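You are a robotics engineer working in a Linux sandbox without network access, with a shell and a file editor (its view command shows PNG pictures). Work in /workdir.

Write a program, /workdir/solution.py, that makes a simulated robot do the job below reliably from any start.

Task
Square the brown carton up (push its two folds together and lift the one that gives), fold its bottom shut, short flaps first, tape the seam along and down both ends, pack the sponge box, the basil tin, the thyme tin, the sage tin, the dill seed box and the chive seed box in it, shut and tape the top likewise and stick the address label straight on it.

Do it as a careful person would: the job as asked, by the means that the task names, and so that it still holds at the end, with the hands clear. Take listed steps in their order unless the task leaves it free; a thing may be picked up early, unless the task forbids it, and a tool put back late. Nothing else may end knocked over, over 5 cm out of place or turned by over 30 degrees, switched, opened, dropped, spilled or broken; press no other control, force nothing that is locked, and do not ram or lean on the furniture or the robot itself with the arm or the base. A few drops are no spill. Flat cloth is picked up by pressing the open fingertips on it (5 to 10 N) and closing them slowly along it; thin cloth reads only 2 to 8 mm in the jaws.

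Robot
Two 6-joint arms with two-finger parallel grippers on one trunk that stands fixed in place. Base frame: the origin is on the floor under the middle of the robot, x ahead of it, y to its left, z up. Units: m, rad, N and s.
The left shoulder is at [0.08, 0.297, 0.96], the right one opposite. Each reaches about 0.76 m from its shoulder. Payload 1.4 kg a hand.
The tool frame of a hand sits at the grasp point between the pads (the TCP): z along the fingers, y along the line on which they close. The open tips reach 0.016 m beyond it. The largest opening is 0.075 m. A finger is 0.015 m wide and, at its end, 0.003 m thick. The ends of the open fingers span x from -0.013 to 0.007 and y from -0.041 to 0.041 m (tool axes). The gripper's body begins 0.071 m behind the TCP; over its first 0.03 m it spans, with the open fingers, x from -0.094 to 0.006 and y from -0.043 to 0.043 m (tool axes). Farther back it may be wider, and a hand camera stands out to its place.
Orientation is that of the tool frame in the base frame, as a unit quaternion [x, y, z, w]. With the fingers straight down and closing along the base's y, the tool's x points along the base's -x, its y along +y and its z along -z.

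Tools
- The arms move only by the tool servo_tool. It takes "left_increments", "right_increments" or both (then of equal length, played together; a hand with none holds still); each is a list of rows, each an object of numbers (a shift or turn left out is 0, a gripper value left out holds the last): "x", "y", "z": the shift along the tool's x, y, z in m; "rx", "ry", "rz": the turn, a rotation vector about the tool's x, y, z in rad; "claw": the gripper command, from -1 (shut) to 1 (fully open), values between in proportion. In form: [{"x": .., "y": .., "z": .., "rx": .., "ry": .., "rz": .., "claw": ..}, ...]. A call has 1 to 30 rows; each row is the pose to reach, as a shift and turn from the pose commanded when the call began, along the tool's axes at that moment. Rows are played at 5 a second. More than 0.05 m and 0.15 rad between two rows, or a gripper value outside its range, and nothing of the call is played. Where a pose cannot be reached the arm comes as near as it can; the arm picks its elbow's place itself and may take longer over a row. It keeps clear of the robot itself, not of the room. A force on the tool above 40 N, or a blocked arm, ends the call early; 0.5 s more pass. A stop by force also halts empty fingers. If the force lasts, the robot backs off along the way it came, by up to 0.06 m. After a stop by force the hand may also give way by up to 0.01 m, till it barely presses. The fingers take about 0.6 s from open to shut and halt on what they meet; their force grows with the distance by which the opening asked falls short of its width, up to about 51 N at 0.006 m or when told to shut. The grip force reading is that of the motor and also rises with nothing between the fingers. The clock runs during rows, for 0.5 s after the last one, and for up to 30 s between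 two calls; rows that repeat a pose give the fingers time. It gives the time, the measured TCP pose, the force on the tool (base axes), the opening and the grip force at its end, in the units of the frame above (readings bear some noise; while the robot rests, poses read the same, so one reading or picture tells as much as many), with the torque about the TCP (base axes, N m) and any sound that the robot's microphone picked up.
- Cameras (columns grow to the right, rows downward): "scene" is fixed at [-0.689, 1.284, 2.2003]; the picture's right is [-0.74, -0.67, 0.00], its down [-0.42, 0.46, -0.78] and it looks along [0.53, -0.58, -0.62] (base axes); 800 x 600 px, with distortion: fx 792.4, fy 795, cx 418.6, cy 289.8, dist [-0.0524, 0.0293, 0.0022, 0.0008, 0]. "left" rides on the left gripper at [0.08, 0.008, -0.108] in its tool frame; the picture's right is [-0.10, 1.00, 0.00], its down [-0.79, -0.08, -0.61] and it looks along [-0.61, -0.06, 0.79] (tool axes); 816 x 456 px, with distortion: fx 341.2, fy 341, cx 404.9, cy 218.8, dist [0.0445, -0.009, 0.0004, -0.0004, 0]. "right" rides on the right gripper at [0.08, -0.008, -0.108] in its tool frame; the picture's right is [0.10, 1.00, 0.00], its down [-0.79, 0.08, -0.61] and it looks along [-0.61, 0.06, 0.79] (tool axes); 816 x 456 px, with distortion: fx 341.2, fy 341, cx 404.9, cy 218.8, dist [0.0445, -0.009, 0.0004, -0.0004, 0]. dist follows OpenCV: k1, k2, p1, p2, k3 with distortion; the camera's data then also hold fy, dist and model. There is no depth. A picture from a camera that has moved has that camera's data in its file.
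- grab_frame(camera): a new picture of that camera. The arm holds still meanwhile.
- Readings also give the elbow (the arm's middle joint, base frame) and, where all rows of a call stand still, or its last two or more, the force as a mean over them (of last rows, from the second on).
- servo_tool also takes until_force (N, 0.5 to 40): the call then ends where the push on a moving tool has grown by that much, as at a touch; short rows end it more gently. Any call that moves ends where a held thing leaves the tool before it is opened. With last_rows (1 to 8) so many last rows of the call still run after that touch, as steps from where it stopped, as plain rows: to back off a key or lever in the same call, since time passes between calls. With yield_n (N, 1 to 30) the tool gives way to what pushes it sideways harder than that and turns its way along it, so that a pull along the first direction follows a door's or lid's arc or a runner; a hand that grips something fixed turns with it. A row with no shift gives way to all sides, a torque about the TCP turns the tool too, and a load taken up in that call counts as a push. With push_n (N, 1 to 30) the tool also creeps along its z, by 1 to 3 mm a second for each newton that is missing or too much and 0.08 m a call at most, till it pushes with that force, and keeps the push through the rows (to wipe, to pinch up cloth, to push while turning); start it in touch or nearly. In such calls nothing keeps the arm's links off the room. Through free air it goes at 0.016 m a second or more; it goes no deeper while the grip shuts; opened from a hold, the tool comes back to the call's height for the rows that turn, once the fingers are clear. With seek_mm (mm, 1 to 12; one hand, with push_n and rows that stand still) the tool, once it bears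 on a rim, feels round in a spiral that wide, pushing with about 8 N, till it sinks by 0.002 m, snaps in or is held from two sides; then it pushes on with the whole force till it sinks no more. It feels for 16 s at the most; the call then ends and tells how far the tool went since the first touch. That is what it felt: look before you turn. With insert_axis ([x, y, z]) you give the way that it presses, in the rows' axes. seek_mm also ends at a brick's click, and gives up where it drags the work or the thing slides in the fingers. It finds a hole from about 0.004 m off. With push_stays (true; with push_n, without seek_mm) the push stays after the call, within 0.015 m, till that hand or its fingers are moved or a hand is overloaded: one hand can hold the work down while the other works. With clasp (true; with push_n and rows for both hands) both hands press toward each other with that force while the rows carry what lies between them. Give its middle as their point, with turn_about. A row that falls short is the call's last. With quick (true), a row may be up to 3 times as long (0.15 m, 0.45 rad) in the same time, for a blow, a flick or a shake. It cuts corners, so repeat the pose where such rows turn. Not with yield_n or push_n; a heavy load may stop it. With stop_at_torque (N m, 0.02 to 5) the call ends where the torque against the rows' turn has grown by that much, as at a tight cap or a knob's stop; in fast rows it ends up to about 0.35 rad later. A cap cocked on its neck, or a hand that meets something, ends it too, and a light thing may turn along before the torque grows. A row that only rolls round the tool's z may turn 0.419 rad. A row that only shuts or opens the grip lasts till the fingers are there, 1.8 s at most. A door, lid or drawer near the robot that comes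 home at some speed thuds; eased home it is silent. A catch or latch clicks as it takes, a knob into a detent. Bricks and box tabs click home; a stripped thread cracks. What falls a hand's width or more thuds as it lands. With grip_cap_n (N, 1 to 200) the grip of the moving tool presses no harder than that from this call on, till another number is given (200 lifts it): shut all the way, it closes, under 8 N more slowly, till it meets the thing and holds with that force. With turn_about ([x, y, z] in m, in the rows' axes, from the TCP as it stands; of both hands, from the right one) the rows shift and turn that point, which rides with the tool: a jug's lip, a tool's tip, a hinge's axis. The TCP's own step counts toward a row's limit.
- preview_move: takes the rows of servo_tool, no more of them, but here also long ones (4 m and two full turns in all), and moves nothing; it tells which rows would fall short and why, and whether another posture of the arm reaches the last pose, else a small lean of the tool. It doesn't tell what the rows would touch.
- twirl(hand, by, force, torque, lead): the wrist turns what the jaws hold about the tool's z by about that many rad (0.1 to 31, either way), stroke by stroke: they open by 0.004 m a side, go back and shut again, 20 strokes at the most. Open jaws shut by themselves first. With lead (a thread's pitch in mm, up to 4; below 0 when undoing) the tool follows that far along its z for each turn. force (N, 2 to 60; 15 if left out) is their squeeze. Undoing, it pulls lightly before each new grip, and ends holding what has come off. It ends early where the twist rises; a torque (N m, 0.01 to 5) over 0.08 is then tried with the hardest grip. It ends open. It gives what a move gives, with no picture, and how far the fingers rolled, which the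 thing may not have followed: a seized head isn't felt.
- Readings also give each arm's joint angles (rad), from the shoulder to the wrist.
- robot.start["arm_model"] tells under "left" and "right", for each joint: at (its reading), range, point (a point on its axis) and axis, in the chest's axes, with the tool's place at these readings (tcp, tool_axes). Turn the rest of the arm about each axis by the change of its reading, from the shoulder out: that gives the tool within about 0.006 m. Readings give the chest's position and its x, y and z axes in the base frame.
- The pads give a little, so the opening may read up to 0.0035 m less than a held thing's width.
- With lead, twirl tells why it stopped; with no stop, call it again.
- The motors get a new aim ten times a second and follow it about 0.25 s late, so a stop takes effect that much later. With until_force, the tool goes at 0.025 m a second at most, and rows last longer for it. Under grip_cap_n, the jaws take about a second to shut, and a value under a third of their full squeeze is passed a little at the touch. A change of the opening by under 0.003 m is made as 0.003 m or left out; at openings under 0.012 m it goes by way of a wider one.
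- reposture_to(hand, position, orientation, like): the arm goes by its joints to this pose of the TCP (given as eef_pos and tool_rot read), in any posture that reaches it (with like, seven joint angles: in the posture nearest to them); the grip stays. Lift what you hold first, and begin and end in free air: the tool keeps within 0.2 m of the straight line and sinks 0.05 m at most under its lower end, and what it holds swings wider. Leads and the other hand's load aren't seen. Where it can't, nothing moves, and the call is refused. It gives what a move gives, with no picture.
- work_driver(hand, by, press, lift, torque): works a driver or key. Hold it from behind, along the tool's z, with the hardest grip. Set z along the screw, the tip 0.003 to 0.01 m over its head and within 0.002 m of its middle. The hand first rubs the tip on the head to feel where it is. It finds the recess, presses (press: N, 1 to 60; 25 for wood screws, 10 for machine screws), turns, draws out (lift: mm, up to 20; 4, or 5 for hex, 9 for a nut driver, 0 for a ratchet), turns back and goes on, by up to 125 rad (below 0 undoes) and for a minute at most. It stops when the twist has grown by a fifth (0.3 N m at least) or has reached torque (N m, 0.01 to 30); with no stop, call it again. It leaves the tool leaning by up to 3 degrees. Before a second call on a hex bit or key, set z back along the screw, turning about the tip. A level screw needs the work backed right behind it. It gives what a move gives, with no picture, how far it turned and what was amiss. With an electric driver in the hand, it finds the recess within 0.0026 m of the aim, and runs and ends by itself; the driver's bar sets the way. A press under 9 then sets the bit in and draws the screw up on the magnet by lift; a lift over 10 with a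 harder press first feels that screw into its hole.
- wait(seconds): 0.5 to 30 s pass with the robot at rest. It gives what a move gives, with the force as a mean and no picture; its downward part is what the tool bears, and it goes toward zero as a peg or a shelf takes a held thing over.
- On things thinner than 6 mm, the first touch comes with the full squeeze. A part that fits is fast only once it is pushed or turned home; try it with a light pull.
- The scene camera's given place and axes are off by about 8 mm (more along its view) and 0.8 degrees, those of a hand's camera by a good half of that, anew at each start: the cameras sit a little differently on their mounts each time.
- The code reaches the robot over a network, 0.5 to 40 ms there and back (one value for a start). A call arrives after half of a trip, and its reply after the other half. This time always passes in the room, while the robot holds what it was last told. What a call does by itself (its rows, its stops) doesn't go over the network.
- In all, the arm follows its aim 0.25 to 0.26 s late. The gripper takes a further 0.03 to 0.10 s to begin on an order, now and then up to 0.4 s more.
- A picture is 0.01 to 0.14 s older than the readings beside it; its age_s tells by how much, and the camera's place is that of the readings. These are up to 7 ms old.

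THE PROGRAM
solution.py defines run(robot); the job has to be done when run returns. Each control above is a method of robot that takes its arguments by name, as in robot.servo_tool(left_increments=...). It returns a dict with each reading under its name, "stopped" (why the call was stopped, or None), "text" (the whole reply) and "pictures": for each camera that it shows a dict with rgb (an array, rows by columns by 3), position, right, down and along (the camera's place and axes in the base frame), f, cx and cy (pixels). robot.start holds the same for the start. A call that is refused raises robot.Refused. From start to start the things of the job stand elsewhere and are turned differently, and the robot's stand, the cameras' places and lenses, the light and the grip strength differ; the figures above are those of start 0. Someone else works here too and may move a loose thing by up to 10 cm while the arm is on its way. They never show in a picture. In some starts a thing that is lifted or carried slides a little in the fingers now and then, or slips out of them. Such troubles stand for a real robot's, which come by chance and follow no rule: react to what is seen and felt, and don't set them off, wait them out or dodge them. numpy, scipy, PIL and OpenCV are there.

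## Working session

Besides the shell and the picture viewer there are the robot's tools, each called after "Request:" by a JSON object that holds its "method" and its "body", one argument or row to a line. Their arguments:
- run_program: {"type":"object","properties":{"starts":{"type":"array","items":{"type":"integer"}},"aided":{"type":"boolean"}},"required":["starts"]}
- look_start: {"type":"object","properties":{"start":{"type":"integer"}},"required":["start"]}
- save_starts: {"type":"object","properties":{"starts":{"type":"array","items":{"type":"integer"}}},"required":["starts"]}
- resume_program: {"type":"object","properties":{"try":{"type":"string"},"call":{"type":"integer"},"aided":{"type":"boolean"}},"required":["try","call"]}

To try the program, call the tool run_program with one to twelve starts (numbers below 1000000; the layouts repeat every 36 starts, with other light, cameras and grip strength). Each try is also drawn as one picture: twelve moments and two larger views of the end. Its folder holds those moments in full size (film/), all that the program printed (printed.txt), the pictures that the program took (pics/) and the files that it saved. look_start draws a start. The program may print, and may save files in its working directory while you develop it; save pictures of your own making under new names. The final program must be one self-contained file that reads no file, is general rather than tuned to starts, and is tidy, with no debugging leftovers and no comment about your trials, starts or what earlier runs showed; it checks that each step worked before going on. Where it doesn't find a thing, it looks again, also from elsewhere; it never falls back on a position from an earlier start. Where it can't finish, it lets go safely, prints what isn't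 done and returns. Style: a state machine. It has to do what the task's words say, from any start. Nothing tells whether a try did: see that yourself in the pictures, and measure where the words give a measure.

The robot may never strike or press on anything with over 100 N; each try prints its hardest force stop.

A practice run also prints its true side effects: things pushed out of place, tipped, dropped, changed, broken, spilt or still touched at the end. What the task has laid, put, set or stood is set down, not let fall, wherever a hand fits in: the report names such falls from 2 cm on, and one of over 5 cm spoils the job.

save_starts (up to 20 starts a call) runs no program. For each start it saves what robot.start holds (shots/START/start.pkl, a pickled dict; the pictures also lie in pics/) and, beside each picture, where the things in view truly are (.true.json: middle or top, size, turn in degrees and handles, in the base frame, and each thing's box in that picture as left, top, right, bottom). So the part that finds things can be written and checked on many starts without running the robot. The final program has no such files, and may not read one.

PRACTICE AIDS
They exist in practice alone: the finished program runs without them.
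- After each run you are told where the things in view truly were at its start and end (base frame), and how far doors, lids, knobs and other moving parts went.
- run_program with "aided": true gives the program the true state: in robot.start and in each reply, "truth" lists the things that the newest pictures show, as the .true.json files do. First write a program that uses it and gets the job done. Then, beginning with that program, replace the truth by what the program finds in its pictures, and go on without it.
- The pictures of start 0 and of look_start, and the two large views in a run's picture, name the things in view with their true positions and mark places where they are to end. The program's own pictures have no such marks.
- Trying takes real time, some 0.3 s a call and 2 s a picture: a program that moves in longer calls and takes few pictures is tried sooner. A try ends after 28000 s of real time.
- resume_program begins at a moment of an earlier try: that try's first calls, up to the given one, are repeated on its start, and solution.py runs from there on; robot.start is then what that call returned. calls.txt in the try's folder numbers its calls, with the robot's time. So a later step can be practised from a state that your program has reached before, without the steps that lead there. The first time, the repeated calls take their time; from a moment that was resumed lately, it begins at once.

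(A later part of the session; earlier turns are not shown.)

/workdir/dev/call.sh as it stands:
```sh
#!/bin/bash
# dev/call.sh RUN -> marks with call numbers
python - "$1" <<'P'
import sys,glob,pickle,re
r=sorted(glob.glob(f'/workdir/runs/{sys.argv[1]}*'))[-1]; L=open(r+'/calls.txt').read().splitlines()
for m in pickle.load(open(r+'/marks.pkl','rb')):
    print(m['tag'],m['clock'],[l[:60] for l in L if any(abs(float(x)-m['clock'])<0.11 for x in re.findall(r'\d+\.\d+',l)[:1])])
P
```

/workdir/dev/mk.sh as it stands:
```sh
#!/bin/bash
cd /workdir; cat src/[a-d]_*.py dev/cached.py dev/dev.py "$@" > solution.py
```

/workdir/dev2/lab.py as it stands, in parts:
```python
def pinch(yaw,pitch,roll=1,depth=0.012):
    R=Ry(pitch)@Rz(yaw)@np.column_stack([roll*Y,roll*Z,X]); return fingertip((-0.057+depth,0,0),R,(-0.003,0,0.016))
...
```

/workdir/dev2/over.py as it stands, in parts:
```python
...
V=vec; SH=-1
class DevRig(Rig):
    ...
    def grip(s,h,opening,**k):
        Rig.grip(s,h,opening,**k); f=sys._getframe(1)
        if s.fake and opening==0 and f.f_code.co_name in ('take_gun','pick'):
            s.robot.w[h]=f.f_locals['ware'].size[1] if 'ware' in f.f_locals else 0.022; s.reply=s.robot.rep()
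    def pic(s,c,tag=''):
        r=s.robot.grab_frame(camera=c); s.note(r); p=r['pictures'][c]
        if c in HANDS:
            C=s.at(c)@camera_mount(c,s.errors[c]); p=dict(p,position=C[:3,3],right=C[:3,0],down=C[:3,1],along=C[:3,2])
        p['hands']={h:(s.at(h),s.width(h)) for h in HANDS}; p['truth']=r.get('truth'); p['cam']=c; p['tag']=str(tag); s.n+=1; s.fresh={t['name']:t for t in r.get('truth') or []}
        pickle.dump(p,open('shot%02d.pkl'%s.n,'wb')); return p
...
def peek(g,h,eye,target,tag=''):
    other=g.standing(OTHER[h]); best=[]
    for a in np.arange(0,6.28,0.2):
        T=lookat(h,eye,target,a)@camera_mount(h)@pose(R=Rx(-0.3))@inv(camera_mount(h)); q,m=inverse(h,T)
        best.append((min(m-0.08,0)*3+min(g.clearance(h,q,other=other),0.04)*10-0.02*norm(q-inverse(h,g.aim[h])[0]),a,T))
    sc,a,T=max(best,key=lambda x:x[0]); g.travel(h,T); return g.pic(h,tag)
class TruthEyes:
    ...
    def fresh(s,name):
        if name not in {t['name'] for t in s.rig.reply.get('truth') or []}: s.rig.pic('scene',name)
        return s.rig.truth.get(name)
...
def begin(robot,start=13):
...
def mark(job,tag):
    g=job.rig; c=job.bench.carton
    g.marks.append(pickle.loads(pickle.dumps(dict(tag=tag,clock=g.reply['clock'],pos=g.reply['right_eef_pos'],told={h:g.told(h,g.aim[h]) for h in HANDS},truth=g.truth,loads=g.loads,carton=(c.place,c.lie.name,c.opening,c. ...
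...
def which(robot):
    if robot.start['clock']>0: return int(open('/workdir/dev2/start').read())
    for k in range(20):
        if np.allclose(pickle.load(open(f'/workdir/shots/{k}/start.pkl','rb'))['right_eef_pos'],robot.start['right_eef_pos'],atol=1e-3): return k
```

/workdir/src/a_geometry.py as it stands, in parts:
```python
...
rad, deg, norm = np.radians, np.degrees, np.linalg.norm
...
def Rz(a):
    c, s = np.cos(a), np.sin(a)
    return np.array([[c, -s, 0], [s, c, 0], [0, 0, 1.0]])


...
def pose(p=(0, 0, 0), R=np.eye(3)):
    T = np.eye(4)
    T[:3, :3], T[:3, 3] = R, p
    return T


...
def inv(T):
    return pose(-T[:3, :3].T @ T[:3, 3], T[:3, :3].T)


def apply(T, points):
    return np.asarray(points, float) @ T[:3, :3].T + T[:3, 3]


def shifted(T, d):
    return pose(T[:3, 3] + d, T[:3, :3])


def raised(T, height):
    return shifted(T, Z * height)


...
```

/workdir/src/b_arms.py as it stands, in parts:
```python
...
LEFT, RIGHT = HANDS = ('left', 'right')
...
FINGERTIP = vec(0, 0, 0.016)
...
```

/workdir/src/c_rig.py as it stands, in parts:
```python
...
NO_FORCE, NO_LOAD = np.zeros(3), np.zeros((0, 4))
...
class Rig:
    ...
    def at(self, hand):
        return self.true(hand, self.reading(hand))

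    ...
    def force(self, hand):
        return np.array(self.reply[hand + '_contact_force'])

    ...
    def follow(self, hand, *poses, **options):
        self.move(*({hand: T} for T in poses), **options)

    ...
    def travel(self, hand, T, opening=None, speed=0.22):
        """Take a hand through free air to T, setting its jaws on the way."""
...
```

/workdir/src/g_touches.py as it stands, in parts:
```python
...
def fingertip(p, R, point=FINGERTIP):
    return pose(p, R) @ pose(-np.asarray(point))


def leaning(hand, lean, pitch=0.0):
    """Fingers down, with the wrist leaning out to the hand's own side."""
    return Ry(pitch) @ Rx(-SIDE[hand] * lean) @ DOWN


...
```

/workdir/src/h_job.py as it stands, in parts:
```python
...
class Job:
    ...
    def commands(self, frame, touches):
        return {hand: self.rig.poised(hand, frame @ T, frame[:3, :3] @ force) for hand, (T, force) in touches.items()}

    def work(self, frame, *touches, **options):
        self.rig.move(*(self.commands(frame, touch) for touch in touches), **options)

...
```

```bash
cd /workdir && cat dev2/over.py dev2/lab.py dev2/x4.py dev2/x5.py dev2/x6.py dev2/mk.sh dev2/last.sh dev2/lg.sh; cat dev/sm.py
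```

```text
# ---- development overlay
import pickle,glob,time,os,sys,traceback
np.set_printoptions(precision=4, suppress=True, linewidth=200)
V=vec; SH=-1
class DevRig(Rig):
    def __init__(s,robot):
        s.truth={}; s.n=0; s.marks=[]; s.verbose=True; Rig.__init__(s,robot); s.note(robot.start); s.fake=type(robot).__name__=='Fake'
    def note(s,r):
        for t in r.get('truth') or []:
            s.truth[t['name']]=t
    def play(s,rows,*a,**k):
        where=[f for f in traceback.extract_stack() if f.name not in ('play','move','follow','work','travel','reach','grip')][-1]
        m={h:min(s.margin(h,r[h]) for r in rows[::3]+rows[-1:]) for h in rows[0]}
        for h in m:
            if m[h]<-0.03: print('  limit',h,round(m[h],2),where.name,where.lineno)
        if s.fake:
            for h in rows[0]:
                g=min((s.gap(h,r[h]) for r in rows[::2]+rows[-1:]),key=lambda x:x[1])
                if g[1]<2: print('  gap',h,g,where.name,where.lineno)
        try: Rig.play(s,rows,*a,**k)
        finally:
            s.note(s.reply); log(s,where)
        if s.reply.get('sound'): print('  sound',s.reply['clock'],s.reply['sound'],where.name)
    def grip(s,h,opening,**k):
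        Rig.grip(s,h,opening,**k); f=sys._getframe(1)
        if s.fake and opening==0 and f.f_code.co_name in ('take_gun','pick'):
            s.robot.w[h]=f.f_locals['ware'].size[1] if 'ware' in f.f_locals else 0.022; s.reply=s.robot.rep()
    def pic(s,c,tag=''):
        r=s.robot.grab_frame(camera=c); s.note(r); p=r['pictures'][c]
        if c in HANDS:
            C=s.at(c)@camera_mount(c,s.errors[c]); p=dict(p,position=C[:3,3],right=C[:3,0],down=C[:3,1],along=C[:3,2])
        p['hands']={h:(s.at(h),s.width(h)) for h in HANDS}; p['truth']=r.get('truth'); p['cam']=c; p['tag']=str(tag); s.n+=1; s.fresh={t['name']:t for t in r.get('truth') or []}
        pickle.dump(p,open('shot%02d.pkl'%s.n,'wb')); return p
    def gap(s,h,T,ignore=('carton','table','tray','gun','board')):
        sp=s.shape(h,inverse(h,T)[0]); d={n:s.gaps(sp,[b]).min() for n,b in s.obstacles.items() if not n.startswith(ignore) and not n.endswith(('tin','box'))}
        n=min(d,key=d.get); return n,round(d[n]*1e3)
def brief(truth):
    d={x['name']:x for x in truth or []}
    o=' '.join(n.replace('brown carton ','').replace(' flap','').replace(' bottom','B').replace(' top','T').replace(' wall','W').replace('front','f').replace('back','b').replace('left','l').replace('right','r')+'%.0f'%x['now'] for n,x in sorted(d.items()) if 'now' in x)
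    for n in ('brown carton','green tape gun','address label'):
        c=d.get(n)
        if c: o+=f" |{n.split()[-1]} {c['centre']} {c['yaw']:.0f} {c['tilt']}"
    return o
def log(g,where):
    with open('log.txt','a') as f:
        r=g.reply; f.write(f"{r['clock']:.1f} {where.name}:{where.lineno} {brief(r.get('truth'))} "+' '.join(f"{h[0]}{(apply(g.at(h),FINGERTIP)*1e3).round().astype(int).tolist()}F{np.round(g.force(h)).astype(int).tolist()}w{g.width(h)*1e3:.0f}" for h in HANDS)+(' STOP '+r['stopped'] if r['stopped'] else '')+'\n')
def lookat(h,eye,target,roll):
    f=unit(V(*target)-V(*eye)); return pose(eye,axes(f,np.cross(Z+1e-3*X,f))@Rz(roll))@inv(camera_mount(h))
def peek(g,h,eye,target,tag=''):
    other=g.standing(OTHER[h]); best=[]
    for a in np.arange(0,6.28,0.2):
        T=lookat(h,eye,target,a)@camera_mount(h)@pose(R=Rx(-0.3))@inv(camera_mount(h)); q,m=inverse(h,T)
        best.append((min(m-0.08,0)*3+min(g.clearance(h,q,other=other),0.04)*10-0.02*norm(q-inverse(h,g.aim[h])[0]),a,T))
    sc,a,T=max(best,key=lambda x:x[0]); g.travel(h,T); return g.pic(h,tag)
class TruthEyes:
    def __init__(s,rig,bench): s.rig,s.bench=rig,bench
    def fresh(s,name):
        if name not in {t['name'] for t in s.rig.reply.get('truth') or []}: s.rig.pic('scene',name)
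        return s.rig.truth.get(name)
    def find_carton(s,*guesses):
        old=(guesses or [s.bench.carton])[0]
        if s.rig.fake: s.bench.set_carton(old); print(' at',old.lie.name,old.place[:2,3].round(3),deg(yaw_of(old.place)).round()); return old
        s.rig.pic('scene','carton'); t=s.rig.truth; c=t['brown carton']; now=lambda n,d=0: rad(t['brown carton '+n]['now']) if 'brown carton '+n in s.rig.fresh else d
        z,tilt=c['centre'][2],c['tilt']; opening=now('left wall',now('right wall',np.pi-now('back wall',np.pi-old.opening))); yaw=wrap(rad(c['yaw']+90),np.pi); P=standing_at(*c['centre'][:2],yaw)
        if tilt<20: new=Carton(P,Lie.TUBE,opening)
        elif tilt>160: new=Carton(P@pose((0,SH*0.0762*np.cos(opening),0)),Lie.ON_SIDE,opening)
        elif z>0.83: new=Carton(P@pose((0.0762,SH*0.0762*np.cos(opening),0)),Lie.BOTTOM_UP,opening,V(*[now(n+' bottom flap',d) for n,d in zip(('back','left','front','right'),old.flaps)]))
        else: new=Carton(P@pose((-0.0762,SH*0.0762*np.cos(opening),0)),Lie.UPRIGHT,opening,V(*[now(n+' top flap',d) for n,d in zip(('front','left','back','right'),old.flaps)]))
        if 'brown carton back wall' in s.rig.fresh and new.lie is not Lie.TUBE: print('  centre check',(apply(inv(new.place),(V(*c['centre'])+t['brown carton back wall']['centre'])/2)*1e3).round()[:2])
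        print(' seen',new.lie.name,new.place[:2,3].round(3),deg(yaw_of(new.place)).round(),'off',(apply(inv(old.place),new.place[:3,3])*1e3).round()[:2],'open',deg(opening).round(),deg(new.flaps).round())
        s.bench.set_carton(new); return new
    def confirm_carton(s,hands): pass
    def find_gun(s):
        if not s.rig.fake:
            t=s.fresh('green tape gun')
            if t:
                G=standing_at(*t['centre'][:2],rad(t['yaw']),GUN_HEIGHT); print(' gun off',(apply(inv(s.bench.gun),G[:3,3])*1e3).round(),round(deg(apart(G,s.bench.gun)[1])),t['tilt']); s.bench.set_gun(G)
        return s.bench.gun
    def find_hold(s,H):
        if s.rig.fake: return H
        t=s.fresh('green tape gun'); T=s.rig.at(RIGHT)
        def res(x):
            G=T@inv(H)@pose((x[0],0,x[1]),Ry(x[2])); return np.r_[G[:3,3]-t['centre'],apply(G,(-0.093,-0.017,0))-t['handles'][0],0.06*(np.arccos(G[2,2])-rad(t['tilt']))]
        r=least_squares(res,np.zeros(3)); x=r.x; print('  hold',(x*(1e3,1e3,57.3)).round(1),'res',(r.fun*1e3).round(1))
        return H if norm(r.fun)>0.02 else inv(pose((x[0],0,x[1]),Ry(x[2])))@H
    def find_ware(s,ware):
        if not s.rig.fake:
            t=s.fresh(ware.name); s.bench.set_ware(ware,standing_at(*t['centre'][:2],rad(t['yaw']),t['centre'][2]))
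        return s.bench.wares[ware.name]
def furnish(job,start):
    sys.path.insert(0,'/workdir/dev'); from lay import layout
    d=layout(start); b=job.bench; p=pickle.load(open('/workdir/dev/posters.pkl','rb'))[start]; b.set_poster(standing_at(*p))
    L=d.get('address label',dict(centre=[0.45,-0.5],yaw=-90)); b.set_station(standing_at(*L['centre'][:2],rad(L['yaw']+90),GUN_HEIGHT)@pose((0.005,0.137,0))); b.set_gun(b.station)
    W=[w for w in WARES if w.name in d]; A=V(*[w.on_tray for w in W]); P=V(*[d[w.name]['centre'][:2] for w in W]); a,q=A-A.mean(0),P-P.mean(0); yaw=np.arctan2((a[:,0]*q[:,1]-a[:,1]*q[:,0]).sum(),(a*q).sum())
    T=standing_at(*P.mean(0),yaw)@pose((*-A.mean(0),0)); b.set_tray(T)
    for w in WARES: t=d.get(w.name); b.set_ware(w,standing_at(*t['centre'][:2],rad(t['yaw']),t['centre'][2]) if t else T@pose((*w.on_tray,0.009+w.size[2]/2)))
    c=d.get('brown carton',dict(centre={5:[0.5,0.19],17:[0.42,0.06]}.get(start),yaw=-90)); b.set_carton(Carton(standing_at(*c['centre'][:2],rad(c['yaw']+90))))
    lo,hi=b.carton.bounds; b.stands_on_table(b.carton.place@pose((lo+hi)/2),(hi-lo)/2)
def begin(robot,start=13):
    g=DevRig(robot); g.calibrate(np.array(ERR.get(start,np.zeros((2,15))))); b=Bench(g); job=Job(g,b,TruthEyes(g,b)); furnish(job,start); job.state=State.SQUARE
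    if robot.start['clock']>0:
        for f in sorted(glob.glob(f'/workdir/runs/*_start{start}/marks.pkl'),reverse=True):
            m=[x for x in pickle.load(open(f,'rb')) if abs(x['clock']-robot.start['clock'])<2.5 and np.allclose(x['pos'],robot.start['right_eef_pos'],atol=1e-2)]
            if m:
                m=min(m,key=lambda x:abs(x['clock']-robot.start['clock'])); g.aim={h:g.true(h,m['told'][h]) for h in HANDS}; g.truth={**m['truth'],**g.truth}; print(' resumed',f[14:17],m['tag']); g.loads=m['loads']
                if 'carton' in m:
                    b.set_carton(Carton(m['carton'][0],Lie[m['carton'][1]],*m['carton'][2:])); b.set_gun(m['gun']); job.hold=m['hold']; job.packed=[w for w in WARES if w.name in m['packed']]; job.state=State[m['state']]
                    for w in job.packed: b.forget(w.name)
                break
        else:
            f=sorted(glob.glob(f'/workdir/runs/*_start{start}/marks.pkl'))[-1]; m=[x for x in pickle.load(open(f,'rb')) if x['clock']<robot.start['clock']][-1]; g.truth={**m['truth'],**g.truth}
            b.set_carton(Carton(m['carton'][0],Lie[m['carton'][1]],*m['carton'][2:])); b.set_gun(m['gun']); job.packed=[w for w in WARES if w.name in m['packed']]; job.state=State[m['state']]
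            for w in job.packed: b.forget(w.name)
            print('no mark',robot.start['clock'],robot.start['right_eef_pos'],glob.glob(f'/workdir/runs/*_start{start}/marks.pkl')[:0])
    return job
def mark(job,tag):
    g=job.rig; c=job.bench.carton
    g.marks.append(pickle.loads(pickle.dumps(dict(tag=tag,clock=g.reply['clock'],pos=g.reply['right_eef_pos'],told={h:g.told(h,g.aim[h]) for h in HANDS},truth=g.truth,loads=g.loads,carton=(c.place,c.lie.name,c.opening,c.flaps),gun=job.bench.gun,hold=job.hold,packed=[w.name for w in job.packed],state=job.state.name)))); pickle.dump(g.marks,open('marks.pkl','wb')); print('MARK',tag,round(g.reply['clock'],1))
def drive(job,until,repeats=2):
    last=None; n=0
    for k in range(99):
        if job.state is not last: mark(job,job.state.name+str(k)); last=job.state; n=0
        n+=1
        if job.state in until or n>repeats+{State.PACK:6,State.TURN:2}.get(job.state,1): return
        try: job.state=getattr(job,job.state.name.lower())()
        except Trouble as e:
            f=traceback.extract_tb(e.__traceback__); print('TROUBLE',round(job.rig.reply['clock']),e,[(x.name,x.lineno) for x in f[1:-2]]); job.recover(e); n-=0.5
def which(robot):
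    if robot.start['clock']>0: return int(open('/workdir/dev2/start').read())
    for k in range(20):
        if np.allclose(pickle.load(open(f'/workdir/shots/{k}/start.pkl','rb'))['right_eef_pos'],robot.start['right_eef_pos'],atol=1e-3): return k
def pinch(yaw,pitch,roll=1,depth=0.012):
    R=Ry(pitch)@Rz(yaw)@np.column_stack([roll*Y,roll*Z,X]); return fingertip((-0.057+depth,0,0),R,(-0.003,0,0.016))
def lab(g,tag):
    g.pic(RIGHT,tag); t=g.fresh.get('address label') if not g.fake else None
    print(tag,t and {k:t[k] for k in t if k not in('name',)},'F',g.force(RIGHT),'w',g.width(RIGHT))
def pinch(yaw,pitch,roll=1,depth=0.012):
    R=Ry(pitch)@Rz(yaw)@np.column_stack([roll*Y,roll*Z,X]); return fingertip((-0.057+depth,0,0),R,(-0.003,0,0.016))
def lab(g,tag):
    g.pic(RIGHT,tag); t=g.fresh.get('address label') if not g.fake else None
    print(tag,t and {k:t[k] for k in t if k not in('name',)},'F',g.force(RIGHT),'w',g.width(RIGHT))
def run(robot):
    job=begin(robot,which(robot)); g=job.rig
    job.settle((-10,0),[{RIGHT:(pose((-0.034,0,0.01),Rz(np.pi/2))@pinch(rad(-15),rad(40)),NO_FORCE)}]); g.travel(LEFT,REST[LEFT]); mark(job,'shoved')
    L=job.bench.station@pose((-0.005,-0.137,0.046)); T=L@pinch(rad(-18),rad(40))
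    g.travel(RIGHT,shifted(T,L[:3,:3]@V(-0.03,0,0.004)),0.024); lab(g,'pre')
    g.follow(RIGHT,T,speed=0.04,dwell=1); lab(g,'in')
    g.grip(RIGHT,0); lab(g,'shut'); mark(job,'pinched')
    for d in ((0,0,0.015),(-0.003,0,0.035),(-0.01,0,0.07),(-0.02,0,0.11)):
        g.follow(RIGHT,shifted(T,L[:3,:3]@V(*d)),speed=0.03,dwell=1); lab(g,d)
    mark(job,'lifted'); g.pic('scene')
def run(robot):
    job=begin(robot,which(robot)); g=job.rig; T=g.aim[RIGHT]; lab(g,'start')
    g.follow(RIGHT,raised(T,0.03),speed=0.03,dwell=1); lab(g,'up')
    g.follow(RIGHT,raised(T,0.1),speed=0.05,dwell=1); lab(g,'up')
    T=job.bench.carton.crease@pose((-0.034,-0.02,0.09),Rz(np.pi/2))@pinch(rad(-18),rad(40)); g.loads[RIGHT]=balls([(0,0,0.06)],0.06); g.travel(RIGHT,T,speed=0.12); lab(g,'over'); mark(job,'over')
    c=apply(g.at(RIGHT),FINGERTIP)
    for e in ((-0.16,0.05,0.03),(0.05,0.2,0.12),(0.15,0.08,0.0)): peek(g,LEFT,c+e,c+(0,0.02,0),e)
def see(g,tag):
    g.pic(LEFT,tag); t=g.fresh.get('address label') if not g.fake else None
    print(tag,t and [t[k] for k in ('centre','yaw','tilt','foot_top_z')],'F',g.force(RIGHT),'tip',apply(g.at(RIGHT),FINGERTIP))
def run(robot):
    job=begin(robot,which(robot)); g=job.rig; B=job.bench.carton.crease; g.loads[RIGHT]=NO_LOAD
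    F=B@pose((-0.034,0,0.003),Rz(np.pi/2))
    def hold(a,p,up=0,L=0.102): return F@pose((0.057-L*np.cos(rad(a)),0,L*np.sin(rad(a))+up),Rz(rad(-5)))@pose((0.045,0,0))@pinch(rad(-18),rad(p))
    peek(g,LEFT,apply(F,(0.1,0.13,0.08)),apply(F,(0,0,0.02)),'look')
    g.follow(RIGHT,hold(50,40,0.012),speed=0.05,dwell=1); see(g,'above')
    for a,p,up in ((50,40,0),(40,36,-0.003),(25,32,-0.003),(12,30,-0.002),(4,28,0)):
        g.follow(RIGHT,hold(a,p,up),speed=0.04,dwell=1); see(g,a)
    mark(job,'laid')
    g.grip(RIGHT,0.006); see(g,'open')
    T=g.aim[RIGHT]; g.follow(RIGHT,shifted(T,F[:3,:3]@V(-0.025,0,0)),speed=0.03,dwell=1); see(g,'out')
    g.follow(RIGHT,shifted(T,F[:3,:3]@V(-0.05,0,0.03)),speed=0.05,dwell=1); see(g,'away'); mark(job,'away')
#!/bin/bash
cd /workdir; cat src/[a-eg-h]_*.py dev/cached.py dev2/over.py "$@" > solution.py
#!/bin/bash
# dev2/last.sh N [sm args]: montage of the last N shots of the last run
cd /workdir; R=$(ls runs | tail -1); N=$(ls runs/$R/shot*.pkl | wc -l); K=$1; shift; python dev/sm.py $R $(seq $((N-K+1)) $N) "$@"
#!/bin/bash
# dev2/lg.sh RUNDIRPREFIX [from] [to] : compact log
cat /workdir/runs/$1*/log.txt | awk -v a=${2:-0} -v b=${3:-1e9} '$1>=a && $1<=b' | sed 's/|label \[[^]]*\] -\?[0-9]* [0-9]* //; s/ [a-z][BT]-\?[01]\b//g; s/, /,/g; s/|carton /|c/; s/|gun /|g/' | cut -c1-230
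import sys; sys.path.insert(0,'/workdir/dev')
from vis import *
import glob,argparse
from PIL import ImageDraw
a=argparse.ArgumentParser(); a.add_argument('run'); a.add_argument('ks',nargs='*',type=int); a.add_argument('-c',type=int,default=2); a.add_argument('-s',type=float,default=1.0); a.add_argument('-g',type=float,default=0.7); a.add_argument('-crop',type=int,nargs=4)
a=a.parse_args()
a.run='' if a.run=='.' else a.run
run=sorted(glob.glob(f'/workdir/runs/{a.run}*'))[-1].split('/')[-1]
ks=a.ks or sorted(int(f.split('shot')[-1][:-4]) for f in glob.glob(f'/workdir/runs/{run}/shot*.pkl'))
import os; os.path.exists('/tmp/m.png') and os.remove('/tmp/m.png')
ims=[]
for k in ks:
    p=shot(run,k); im=Image.fromarray((255*(p['rgb']/255.)**a.g).astype('uint8'))
    if p['cam']!='scene':
        if p['down'][2]>0: im=im.rotate(180)
    elif a.crop: im=im.crop(a.crop); im=im.resize((int(im.width*456/im.height),456),Image.BICUBIC)
    else: im=im.resize((608,456),Image.LANCZOS)
    im=im.resize((int(im.width*a.s),int(im.height*a.s)),Image.LANCZOS); ImageDraw.Draw(im).text((3,3),f"{k} {p['cam']} {p.get('tag','')}",fill=(255,255,0)); ims.append(im)
w=max(i.width for i in ims); h=max(i.height for i in ims); W=Image.new('RGB',(w*a.c,h*((len(ims)+a.c-1)//a.c)))
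for i,im in enumerate(ims): W.paste(im,((i%a.c)*w,(i//a.c)*h))
W.save('/tmp/m.png')
```

```bash
cd /workdir && ls runs | tail -3; cat runs/078*/printed.txt | cut -c1-220; python dev/sm.py 078 -c 3 -s 0.62 && echo ok
```

```text
076_start12
077_start12
078_start12
 resumed 077 over
above [[0.387, 0.019, 0.896], 3.0, 105, [0.845, 0.947]] F [-2.2 -1.7 -0.4] tip [0.3891 0.0093 0.936 ]
50 [[0.39, 0.018, 0.891], 4.0, 134, [0.845, 0.938]] F [-0.6 -1.   3.2] tip [0.3908 0.0109 0.9264]
40 [[0.388, 0.006, 0.882], 4.0, 153, [0.845, 0.919]] F [-0.5  0.7  2.1] tip [ 0.39   -0.0023  0.908 ]
25 [[0.39, 0.001, 0.871], 4.0, 131, [0.845, 0.896]] F [-0.3  0.6  1.8] tip [ 0.3912 -0.0154  0.8865]
12 [[0.39, -0.012, 0.86], 4.0, 164, [0.845, 0.876]] F [0.4 0.1 3.5] tip [ 0.3901 -0.0213  0.8668]
4 [[0.39, -0.012, 0.856], 5.0, 173, [0.845, 0.868]] F [-0.1 -0.2  5.4] tip [ 0.3897 -0.0215  0.8594]
MARK laid 833.9
open [[0.39, -0.011, 0.853], 3.0, 156, [0.845, 0.862]] F [-2.4 -1.1  2.8] tip [ 0.3886 -0.023   0.8561]
out [[0.391, -0.02, 0.864], 4.0, 98, [0.845, 0.883]] F [ 3.1  1.2 -2.3] tip [ 0.3919 -0.0485  0.8524]
away [[0.392, -0.041, 0.87], 4.0, 41, [0.845, 0.895]] F [ 2.5  0.5 -3.3] tip [ 0.3931 -0.0739  0.8814]
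MARK away 838.9
ok
```

View /tmp/m.png

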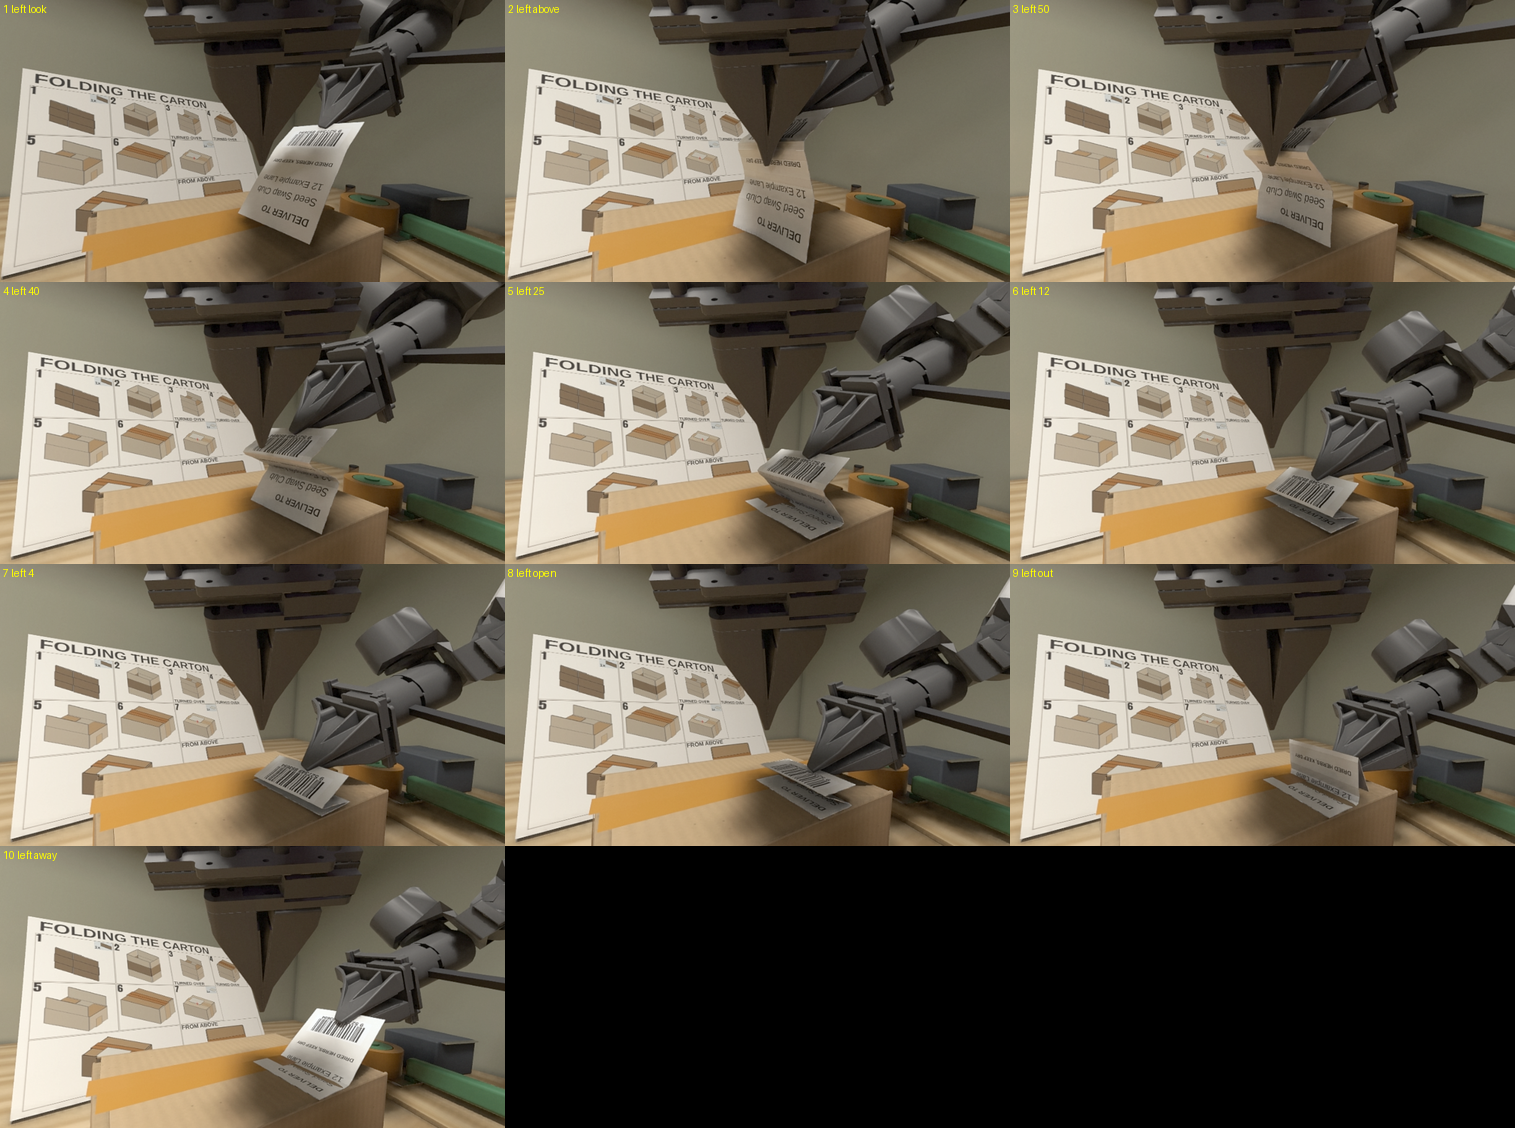

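```bash
cd /workdir && cat > dev2/x7.py <<'EOF'
def see(g,tag,cam=LEFT):
    g.pic(cam,tag); t=g.fresh.get('address label') if not g.fake else None
    print(tag,t and [t[k] for k in ('centre','yaw','tilt','foot_top_z')],'F',g.force(RIGHT),'tip',apply(g.at(RIGHT),FINGERTIP))
def run(robot):
    job=begin(robot,which(robot)); g=job.rig; B=job.bench.carton.crease
    L=job.bench.station@pose((-0.005,-0.137,0.046)); T=L@pinch(rad(-18),rad(40)); at=lambda *d: shifted(T,L[:3,:3]@V(*d))
    g.travel(RIGHT,at(-0.03,0,0.004),0.024)
    peek(g,LEFT,apply(L,(-0.06,0.2,0.07)),apply(L,(-0.03,0,0)),'side')
    g.follow(RIGHT,T,speed=0.04,dwell=1); see(g,'in')
    g.follow(RIGHT,at(0.003,0,0.009),speed=0.02,dwell=2,opening={RIGHT:0.01}); see(g,'narrow')
    g.follow(RIGHT,at(0.005,0,0.012),speed=0.02,dwell=1); 
    try: g.grip(RIGHT,0,force=20)
    except Trouble as e: print(e)
    see(g,'shut'); mark(job,'pinched')
    g.follow(RIGHT,at(0.008,0,0.035),speed=0.03); see(g,'peel')
    g.follow(RIGHT,at(0.02,0,0.07),at(0.02,0,0.15),speed=0.04,dwell=1); see(g,'up')
    F=B@pose((-0.034,0,0.003),Rz(np.pi/2))
    peek(g,LEFT,apply(F,(0.12,0.12,0.09)),apply(F,(0,0,0.02)),'look')
    g.loads[RIGHT]=NO_LOAD
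    H=F@pose((0.04,0,0.135))@pinch(rad(-18),rad(40))
    g.follow(RIGHT,raised(g.aim[RIGHT],H[2,3]-g.aim[RIGHT][2,3]),H,speed=0.08,dwell=3); see(g,'over'); mark(job,'over')
    print(apply(inv(F),g.fresh['address label']['centre']) if not g.fake else '')
EOF
dev2/mk.sh dev2/lab.py dev2/x7.py; dev/call.sh 076; python dev/fake.py 076 shoved
```

```text
shoved 802.1 ['282 802.1 s servo_tool']Traceback (most recent call last):
  File "/workdir/dev/fake.py", line 33, in <module>
    os.makedirs('/tmp/fake',exist_ok=True); os.chdir('/tmp/fake'); t=time.time(); r=Fake(sys.argv[1],sys.argv[2]); S.run(r); print('clock',r.clock,'cpu',time.time()-t)
                                                                                    ~~~~^^^^^^^^^^^^^^^^^^^^^^^^^
  File "/workdir/dev/fake.py", line 10, in __init__
    start=int(run.split('start')[1]); m=[x for x in pickle.load(open(f'/workdir/runs/{run}/marks.pkl','rb')) if x['tag']==tag][-1]
              ~~~~~~~~~~~~~~~~~~^^^
IndexError: list index out of range
```

```bash
cd /workdir && cat dev/fake.py; python dev/fake.py 076_start12 shoved
```

```text
"""offline kinematic robot: python dev/fake.py RUN TAG  (runs solution.py from that mark)"""
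import sys,pickle,os,numpy as np,time
from scipy.spatial.transform import Rotation as Ro
sys.path.insert(0,'/workdir'); import solution as S
class Fake:
    Refused=RuntimeError
    def __init__(s,run,tag):
        if tag=='0':
            st=pickle.load(open(f'/workdir/shots/{run}/start.pkl','rb')); s.clock=0; s.w={h:0.075 for h in S.HANDS}; s.truth=[]; s.T={h:S.pose(st[h+'_eef_pos'],Ro.from_quat(st[h+'_tool_rot']).as_matrix()) for h in S.HANDS}; s.start=s.rep(); return
        start=int(run.split('start')[1]); m=[x for x in pickle.load(open(f'/workdir/runs/{run}/marks.pkl','rb')) if x['tag']==tag][-1]
        s.clock=m['clock']; s.T={h:np.eye(4) for h in S.HANDS}; s.w={h:0.0 for h in S.HANDS}; s.truth=list(m['truth'].values()); s.start=s.rep()
        s.T={h:m['told'][h] if 'told' in m else S.old_told(start,h,m['cmd'][h]) for h in S.HANDS}; s.start=s.rep(); s.start['right_eef_pos']=m['pos']; s.log=[]
    def rep(s):
        r=dict(clock=s.clock,stopped=None,text='',truth=s.truth)
        for h,T in s.T.items():
            r[h+'_eef_pos']=T[:3,3].tolist(); r[h+'_tool_rot']=Ro.from_matrix(T[:3,:3]).as_quat().tolist(); r[h+'_gripper_width']=s.w[h]; r[h+'_contact_force']=[0,0,0]; r[h+'_grasp_force']=0; r[h+'_wrist_torque']=[0,0,0]
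        return r
    def servo_tool(s,**k):
        for h in S.HANDS:
            rows=k.get(h+'_increments')
            if not rows: continue
            last=T0=s.T[h]
            for r in rows:
                T=T0@S.nudge([r.get(a,0) for a in ('x','y','z','rx','ry','rz')]); d,a=S.apart(last,T); last=T
                if d>0.05 or a>0.15: print('  FAKE: row too long',h,round(d,3),round(a,3))
                if 'claw' in r: s.w[h]=(r['claw']+1)*0.0375
            s.T[h]=T; n=len(rows)
        s.clock+=0.2*n+0.5; return s.rep()
    def wait(s,seconds): return s.rep()
    def grab_frame(s,camera):
        r=s.rep(); r['pictures']={camera:dict(rgb=np.zeros((4,4,3),np.uint8))}; return r
if __name__=='__main__':
    os.makedirs('/tmp/fake',exist_ok=True); os.chdir('/tmp/fake'); t=time.time(); r=Fake(sys.argv[1],sys.argv[2]); S.run(r); print('clock',r.clock,'cpu',time.time()-t)
 resumed 076 shoved
  gap right ('feeder', -12) run 1516
in None F [0 0 0] tip [ 0.3735 -0.4543  0.8234]
  gap right ('feeder', -11) run 1517
narrow None F [0 0 0] tip [ 0.3764 -0.4549  0.8324]
  gap right ('feeder', 1) run 1518
  gap right ('feeder', 1) run 1519
shut None F [0 0 0] tip [ 0.3784 -0.4554  0.8354]
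MARK pinched 821.2
peel None F [0 0 0] tip [ 0.3813 -0.4561  0.8584]
up None F [0 0 0] tip [ 0.393  -0.4588  0.9734]
over None F [0 0 0] tip [0.3923 0.0128 0.9804]
MARK over 838.1

clock 838.0999999999999 cpu 1.010413408279419
```

Request:
{"method": "resume_program", "body": {
  "try": "076_start12",
  "call": 282,
  "aided": true
}}

```text
start 12: the program ran to its end; ended at 840 s after 20 calls; force stops 0; side effects: pa label is still touched; picture: runs/079_start12/film.png
truly, at the start (base frame, m): brown carton middle [0.445, 0.09, 0.742], turned -70.0 degrees; sponge box middle [0.6, 0.418, 0.77], turned -86.0 degrees; brown carton inside top [0.404, 0.074, 0.818], turned -70.0 degrees; basil tin middle [0.432, 0.317, 0.765], turned -96.0 degrees; thyme tin middle [0.52, 0.319, 0.765], turned -88.0 degrees; sage tin middle [0.608, 0.321, 0.765], turned -81.0 degrees; dill seed box middle [0.428, 0.414, 0.761], turned -91.0 degrees; chive seed box middle [0.51, 0.416, 0.761], turned -89.0 degrees; address label middle [0.416, -0.467, 0.824], turned -103.0 degrees; brown carton front bottom flap middle [0.362, 0.059, 0.742], turned to 0.0 degrees (shut 90.0, open 0.0); brown carton left bottom flap middle [0.354, 0.093, 0.748], turned to 0.0 degrees (shut 90.0, open 0.0); brown carton back bottom flap middle [0.414, -0.082, 0.751], turned to 0.0 degrees (shut 90.0, open 0.0); brown carton left wall middle [0.433, 0.123, 0.748], turned to 2.0 degrees (shut 90.0, open 0.0); goods board middle [0.519, 0.369, 0.744], turned -88.0 degrees; brown carton back wall middle [0.498, -0.051, 0.751], turned to 178.0 degrees (shut 90.0, open 0.0); brown carton left top flap middle [0.513, 0.152, 0.748], turned to 0.0 degrees (shut 90.0, open 0.0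)
truly, at the end (base frame, m): brown carton middle [0.505, 0.024, 0.792], turned -88.0 degrees; address label middle [0.407, 0.043, 0.95], turned 1.0 degrees; brown carton back top flap middle [0.39, 0.015, 0.843], turned to 90.1 degrees (shut 90.0, open 0.0); brown carton back wall middle [0.352, 0.014, 0.792], turned to 92.2 degrees (shut 90.0, open 0.0); brown carton left top flap middle [0.428, 0.092, 0.839], turned to 90.0 degrees (shut 90.0, open 0.0); brown carton right top flap middle [0.429, -0.055, 0.839], turned to 90.6 degrees (shut 90.0, open 0.0); brown carton front top flap middle [0.467, 0.023, 0.843], turned to 90.3 degrees (shut 90.0, open 0.0); brown carton left wall middle [0.425, 0.13, 0.792], turned to 87.8 degrees (shut 90.0, open 0.0); brown carton right wall middle [0.431, -0.093, 0.792], turned to 87.8 degrees (shut 90.0, open 0.0); carton leaflet middle [0.733, 0.021, 0.873], turned -83.0 degrees; green tape gun middle [0.457, -0.334, 0.778], turned -13.0 degrees; goods board middle [0.519, 0.369, 0.744], turned -88.0 degrees
truly, parts that move: brown carton front bottom flap turns from 90 (shut) to 0 (open) degrees: 0 at the start, 0 to 0 on the way, 0 at the end; brown carton left bottom flap turns from 90 (shut) to 0 (open) degrees: 0 at the start, 0 to 0 on the way, 0 at the end; brown carton back bottom flap turns from 90 (shut) to 0 (open) degrees: 0 at the start, 0 to 0 on the way, 0 at the end; brown carton left wall turns from 90 (shut) to 0 (open) degrees: 2 at the start, 2 to 87.8 on the way, 87.8 at the end; brown carton back wall turns from 90 (shut) to 0 (open) degrees: 178 at the start, 92.2 to 178 on the way, 92.2 at the end; brown carton left top flap turns from 90 (shut) to 0 (open) degrees: 0 at the start, 0 to 90 on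 the way, 90 at the end; brown carton right wall turns from 90 (shut) to 0 (open) degrees: 87.8 at the start, 87.8 to 87.8 on the way, 87.8 at the end; brown carton right top flap turns from 90 (shut) to 0 (open) degrees: 90.7 at the start, 90.6 to 90.7 on the way, 90.6 at the end
 resumed 076 shoved
in [[0.416, -0.467, 0.824], -103.0, 0, [0.823, 0.825]] F [-7.9 -0.7  5.8] tip [ 0.3735 -0.4458  0.8209]
narrow [[0.417, -0.467, 0.828], -103.0, 0, [0.824, 0.831]] F [-2.9  0.5 -3.3] tip [ 0.3729 -0.447   0.8258]
shut [[0.423, -0.472, 0.836], -103.0, 0, [0.824, 0.848]] F [-2.3  2.2  2.1] tip [ 0.3803 -0.4535  0.8381]
MARK pinched 822.4
peel [[0.422, -0.475, 0.847], -103.0, 22, [0.824, 0.87]] F [-0.3 -0.2 -3.1] tip [ 0.3823 -0.4553  0.8596]
up [[0.42, -0.476, 0.942], -103.0, 51, [0.899, 0.985]] F [ 0.9 -0.5 -2.8] tip [ 0.3935 -0.4588  0.9737]
over [[0.407, 0.043, 0.95], 1.0, 51, [0.906, 0.994]] F [-2.8 -1.1 -1.1] tip [0.3942 0.0137 0.9825]
MARK over 839.8
[ 0.0253 -0.0129  0.104 ]
```

```bash
cd /workdir && python dev/sm.py 079 -c 3 -s 0.62 && echo ok; dev2/lg.sh 079 | cut -c1-200 | tail -14
```

```text
ok
808.4 run:1514 bT90 bW92 fT90 lT90 lW88 rT91 rW88 |c[0.505,0.024,0.792] -88 90 |g[0.452,-0.333,0.778] -12 0 l[331,331,963]F[0,0,-1]w0 r[345,-447,828]F[-1,-1,3]w24
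816.5 peek:1425 bT90 bW92 fT90 rT91 rW88 |c[0.505,0.024,0.792] -88 90 |g[0.452,-0.333,0.778] -12 0 l[367,-386,837]F[0,-1,3]w0 r[345,-446,828]F[-1,0,3]w24
818.0 run:1516 bT90 bW92 fT90 rT91 rW88 |c[0.505,0.024,0.792] -88 90 |g[0.456,-0.334,0.779] -13 1 l[375,-381,831]F[3,4,1]w0 r[373,-446,821]F[-8,-1,6]w24
819.6 run:1517 bT90 bW92 fT90 rT91 rW88 |c[0.505,0.024,0.792] -88 90 |g[0.456,-0.333,0.778] -13 0 l[369,-385,834]F[0,2,1]w0 r[373,-447,826]F[-3,0,-3]w10
820.5 run:1518 bT90 bW92 fT90 rT91 rW88 |c[0.505,0.024,0.792] -88 90 |g[0.456,-0.333,0.778] -13 0 l[368,-385,835]F[-1,3,1]w0 r[373,-448,828]F[-2,1,-2]w10
822.4 run:1519 bT90 bW92 fT90 rT91 rW88 |c[0.505,0.024,0.792] -88 90 |g[0.457,-0.334,0.778] -13 0 l[367,-385,835]F[0,2,1]w0 r[380,-453,838]F[-2,2,2]w0
823.8 run:1522 bT90 bW92 fT90 rT91 rW88 |c[0.505,0.024,0.792] -88 90 |g[0.457,-0.334,0.778] -13 0 l[367,-385,835]F[-1,2,1]w0 r[382,-455,860]F[0,0,-3]w0
827.5 run:1523 bT90 bW92 fT90 rT91 rW88 |c[0.505,0.024,0.792] -88 90 |g[0.457,-0.334,0.778] -13 0 l[367,-385,835]F[-1,2,1]w0 r[393,-459,974]F[1,0,-3]w0
832.1 peek:1425 bT90 bW92 fT90 lT90 lW88 rT91 rW88 |c[0.505,0.024,0.792] -88 90 |g[0.457,-0.334,0.778] -13 0 l[351,16,891]F[1,-3,-1]w0 r[394,-459,974]F[1,0,-2]w0
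839.8 run:1528 bT90 bW92 fT90 lT90 lW88 rT91 rW88 |c[0.505,0.024,0.792] -88 90 |g[0.457,-0.334,0.778] -13 0 l[351,16,891]F[0,-1,-1]w0 r[394,14,982]F[-3,-1,-1]w0
```

View /tmp/m.png

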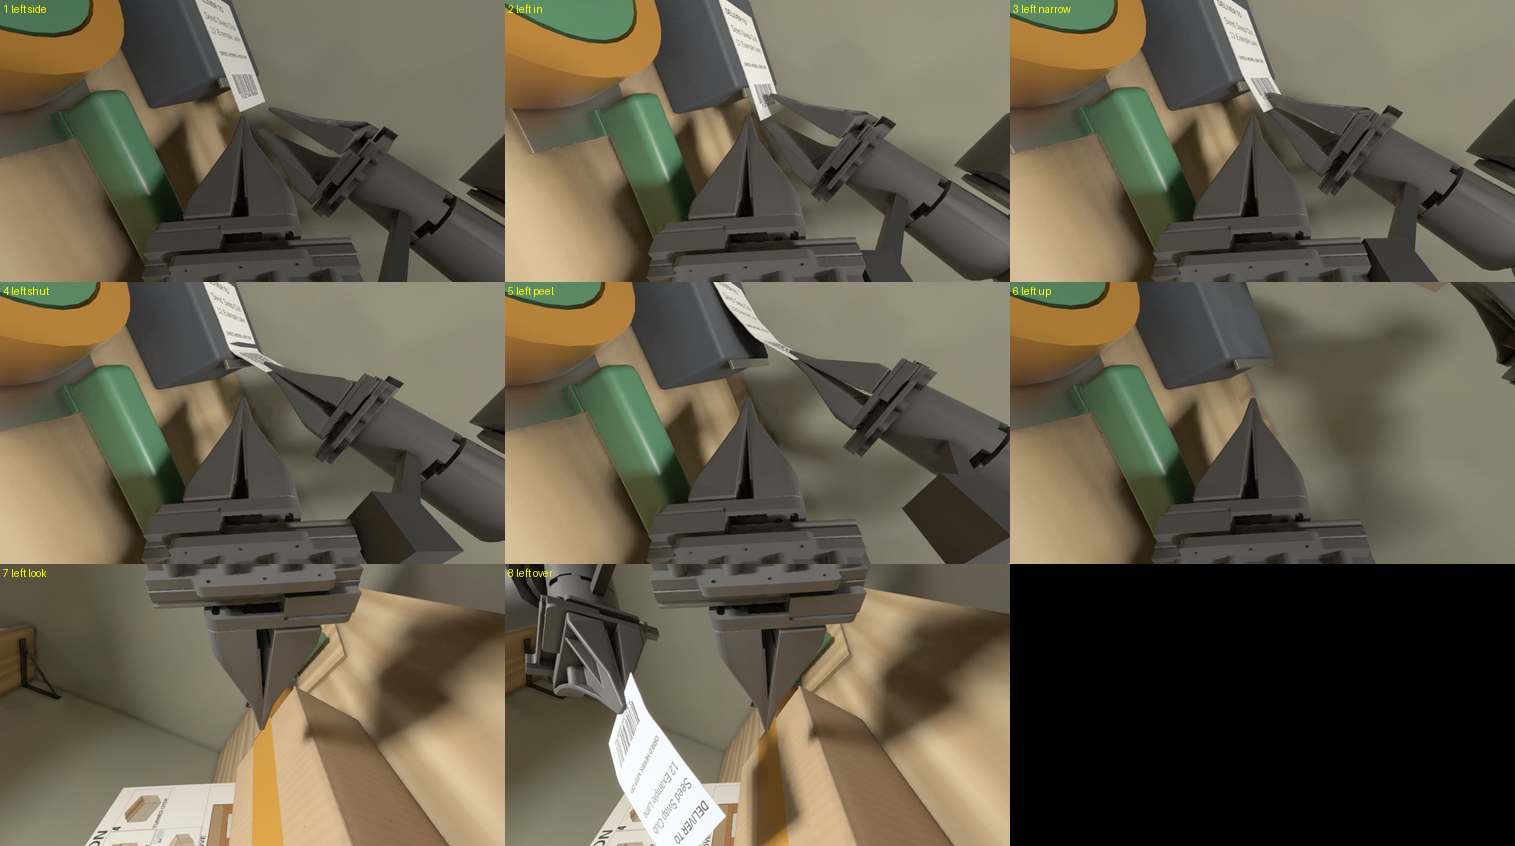

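```bash
cd /workdir && cat > dev2/x8.py <<'EOF'
def see(g,tag,cam=LEFT):
    g.pic(cam,tag); t=g.fresh.get('address label') if not g.fake else None
    print(tag,t and [t[k] for k in ('centre','yaw','tilt','foot_top_z')],'F',g.force(RIGHT),'tip',apply(g.at(RIGHT),FINGERTIP))
def run(robot):
    job=begin(robot,which(robot)); g=job.rig; B=job.bench.carton.crease; g.loads[RIGHT]=NO_LOAD
    F=B@pose((-0.034,0,0.003),Rz(np.pi/2))
    def hold(a,up=0,L=0.087): return F@pose((0.057-L*np.cos(rad(a))-0.0123,0.012,L*np.sin(rad(a))+0.0103+up))@pose((0.045,0,0))@pinch(rad(-18),rad(40))
    def press(x,h=0,f=0,y=0): return {LEFT:(fingertip((-0.034-y,x,0.003+h),leaning(LEFT,rad(30))),-Z*f)}
    g.travel(LEFT,job.commands(B,press(0.1,0.05))[LEFT])
    g.follow(RIGHT,hold(52,0.02),speed=0.06,dwell=1); see(g,'above')
    g.follow(RIGHT,hold(52,0),speed=0.03,dwell=1); see(g,'touch')
    g.follow(RIGHT,*[hold(a) for a in (42,30)],speed=0.04,dwell=1); see(g,30)
    g.follow(RIGHT,*[hold(a) for a in (20,10,2)],speed=0.04,dwell=1); see(g,2); mark(job,'laid')
    job.work(B,press(0.045,0.02),press(0.045,0,4),speed=0.05,dwell=1); see(g,'press')
    job.work(B,press(-0.005,0,4),speed=0.04,dwell=1); see(g,'stroke'); mark(job,'stroked')
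    g.follow(RIGHT,raised(g.aim[RIGHT],0.004),opening={RIGHT:0.01},dwell=3); see(g,'open')
    T=g.aim[RIGHT]
    for d in (0.015,0.03,0.05):
        g.follow(RIGHT,shifted(T,F[:3,:3]@V(-d,0,0)),speed=0.03,dwell=1); see(g,d)
    mark(job,'out'); g.pic('scene')
EOF
dev2/mk.sh dev2/lab.py dev2/x8.py; dev/call.sh 079; python dev/fake.py 079_start12 over | grep -v None
```

```text
pinched 822.4 ['292 822.4 s servo_tool', '293 822.4 s grab_frame']
over 839.8 ['301 839.8 s servo_tool', '302 839.8 s grab_frame']
 resumed 079 over
MARK laid 853.6
MARK stroked 858.4
MARK out 863.8
clock 863.8 cpu 0.9784274101257324
```

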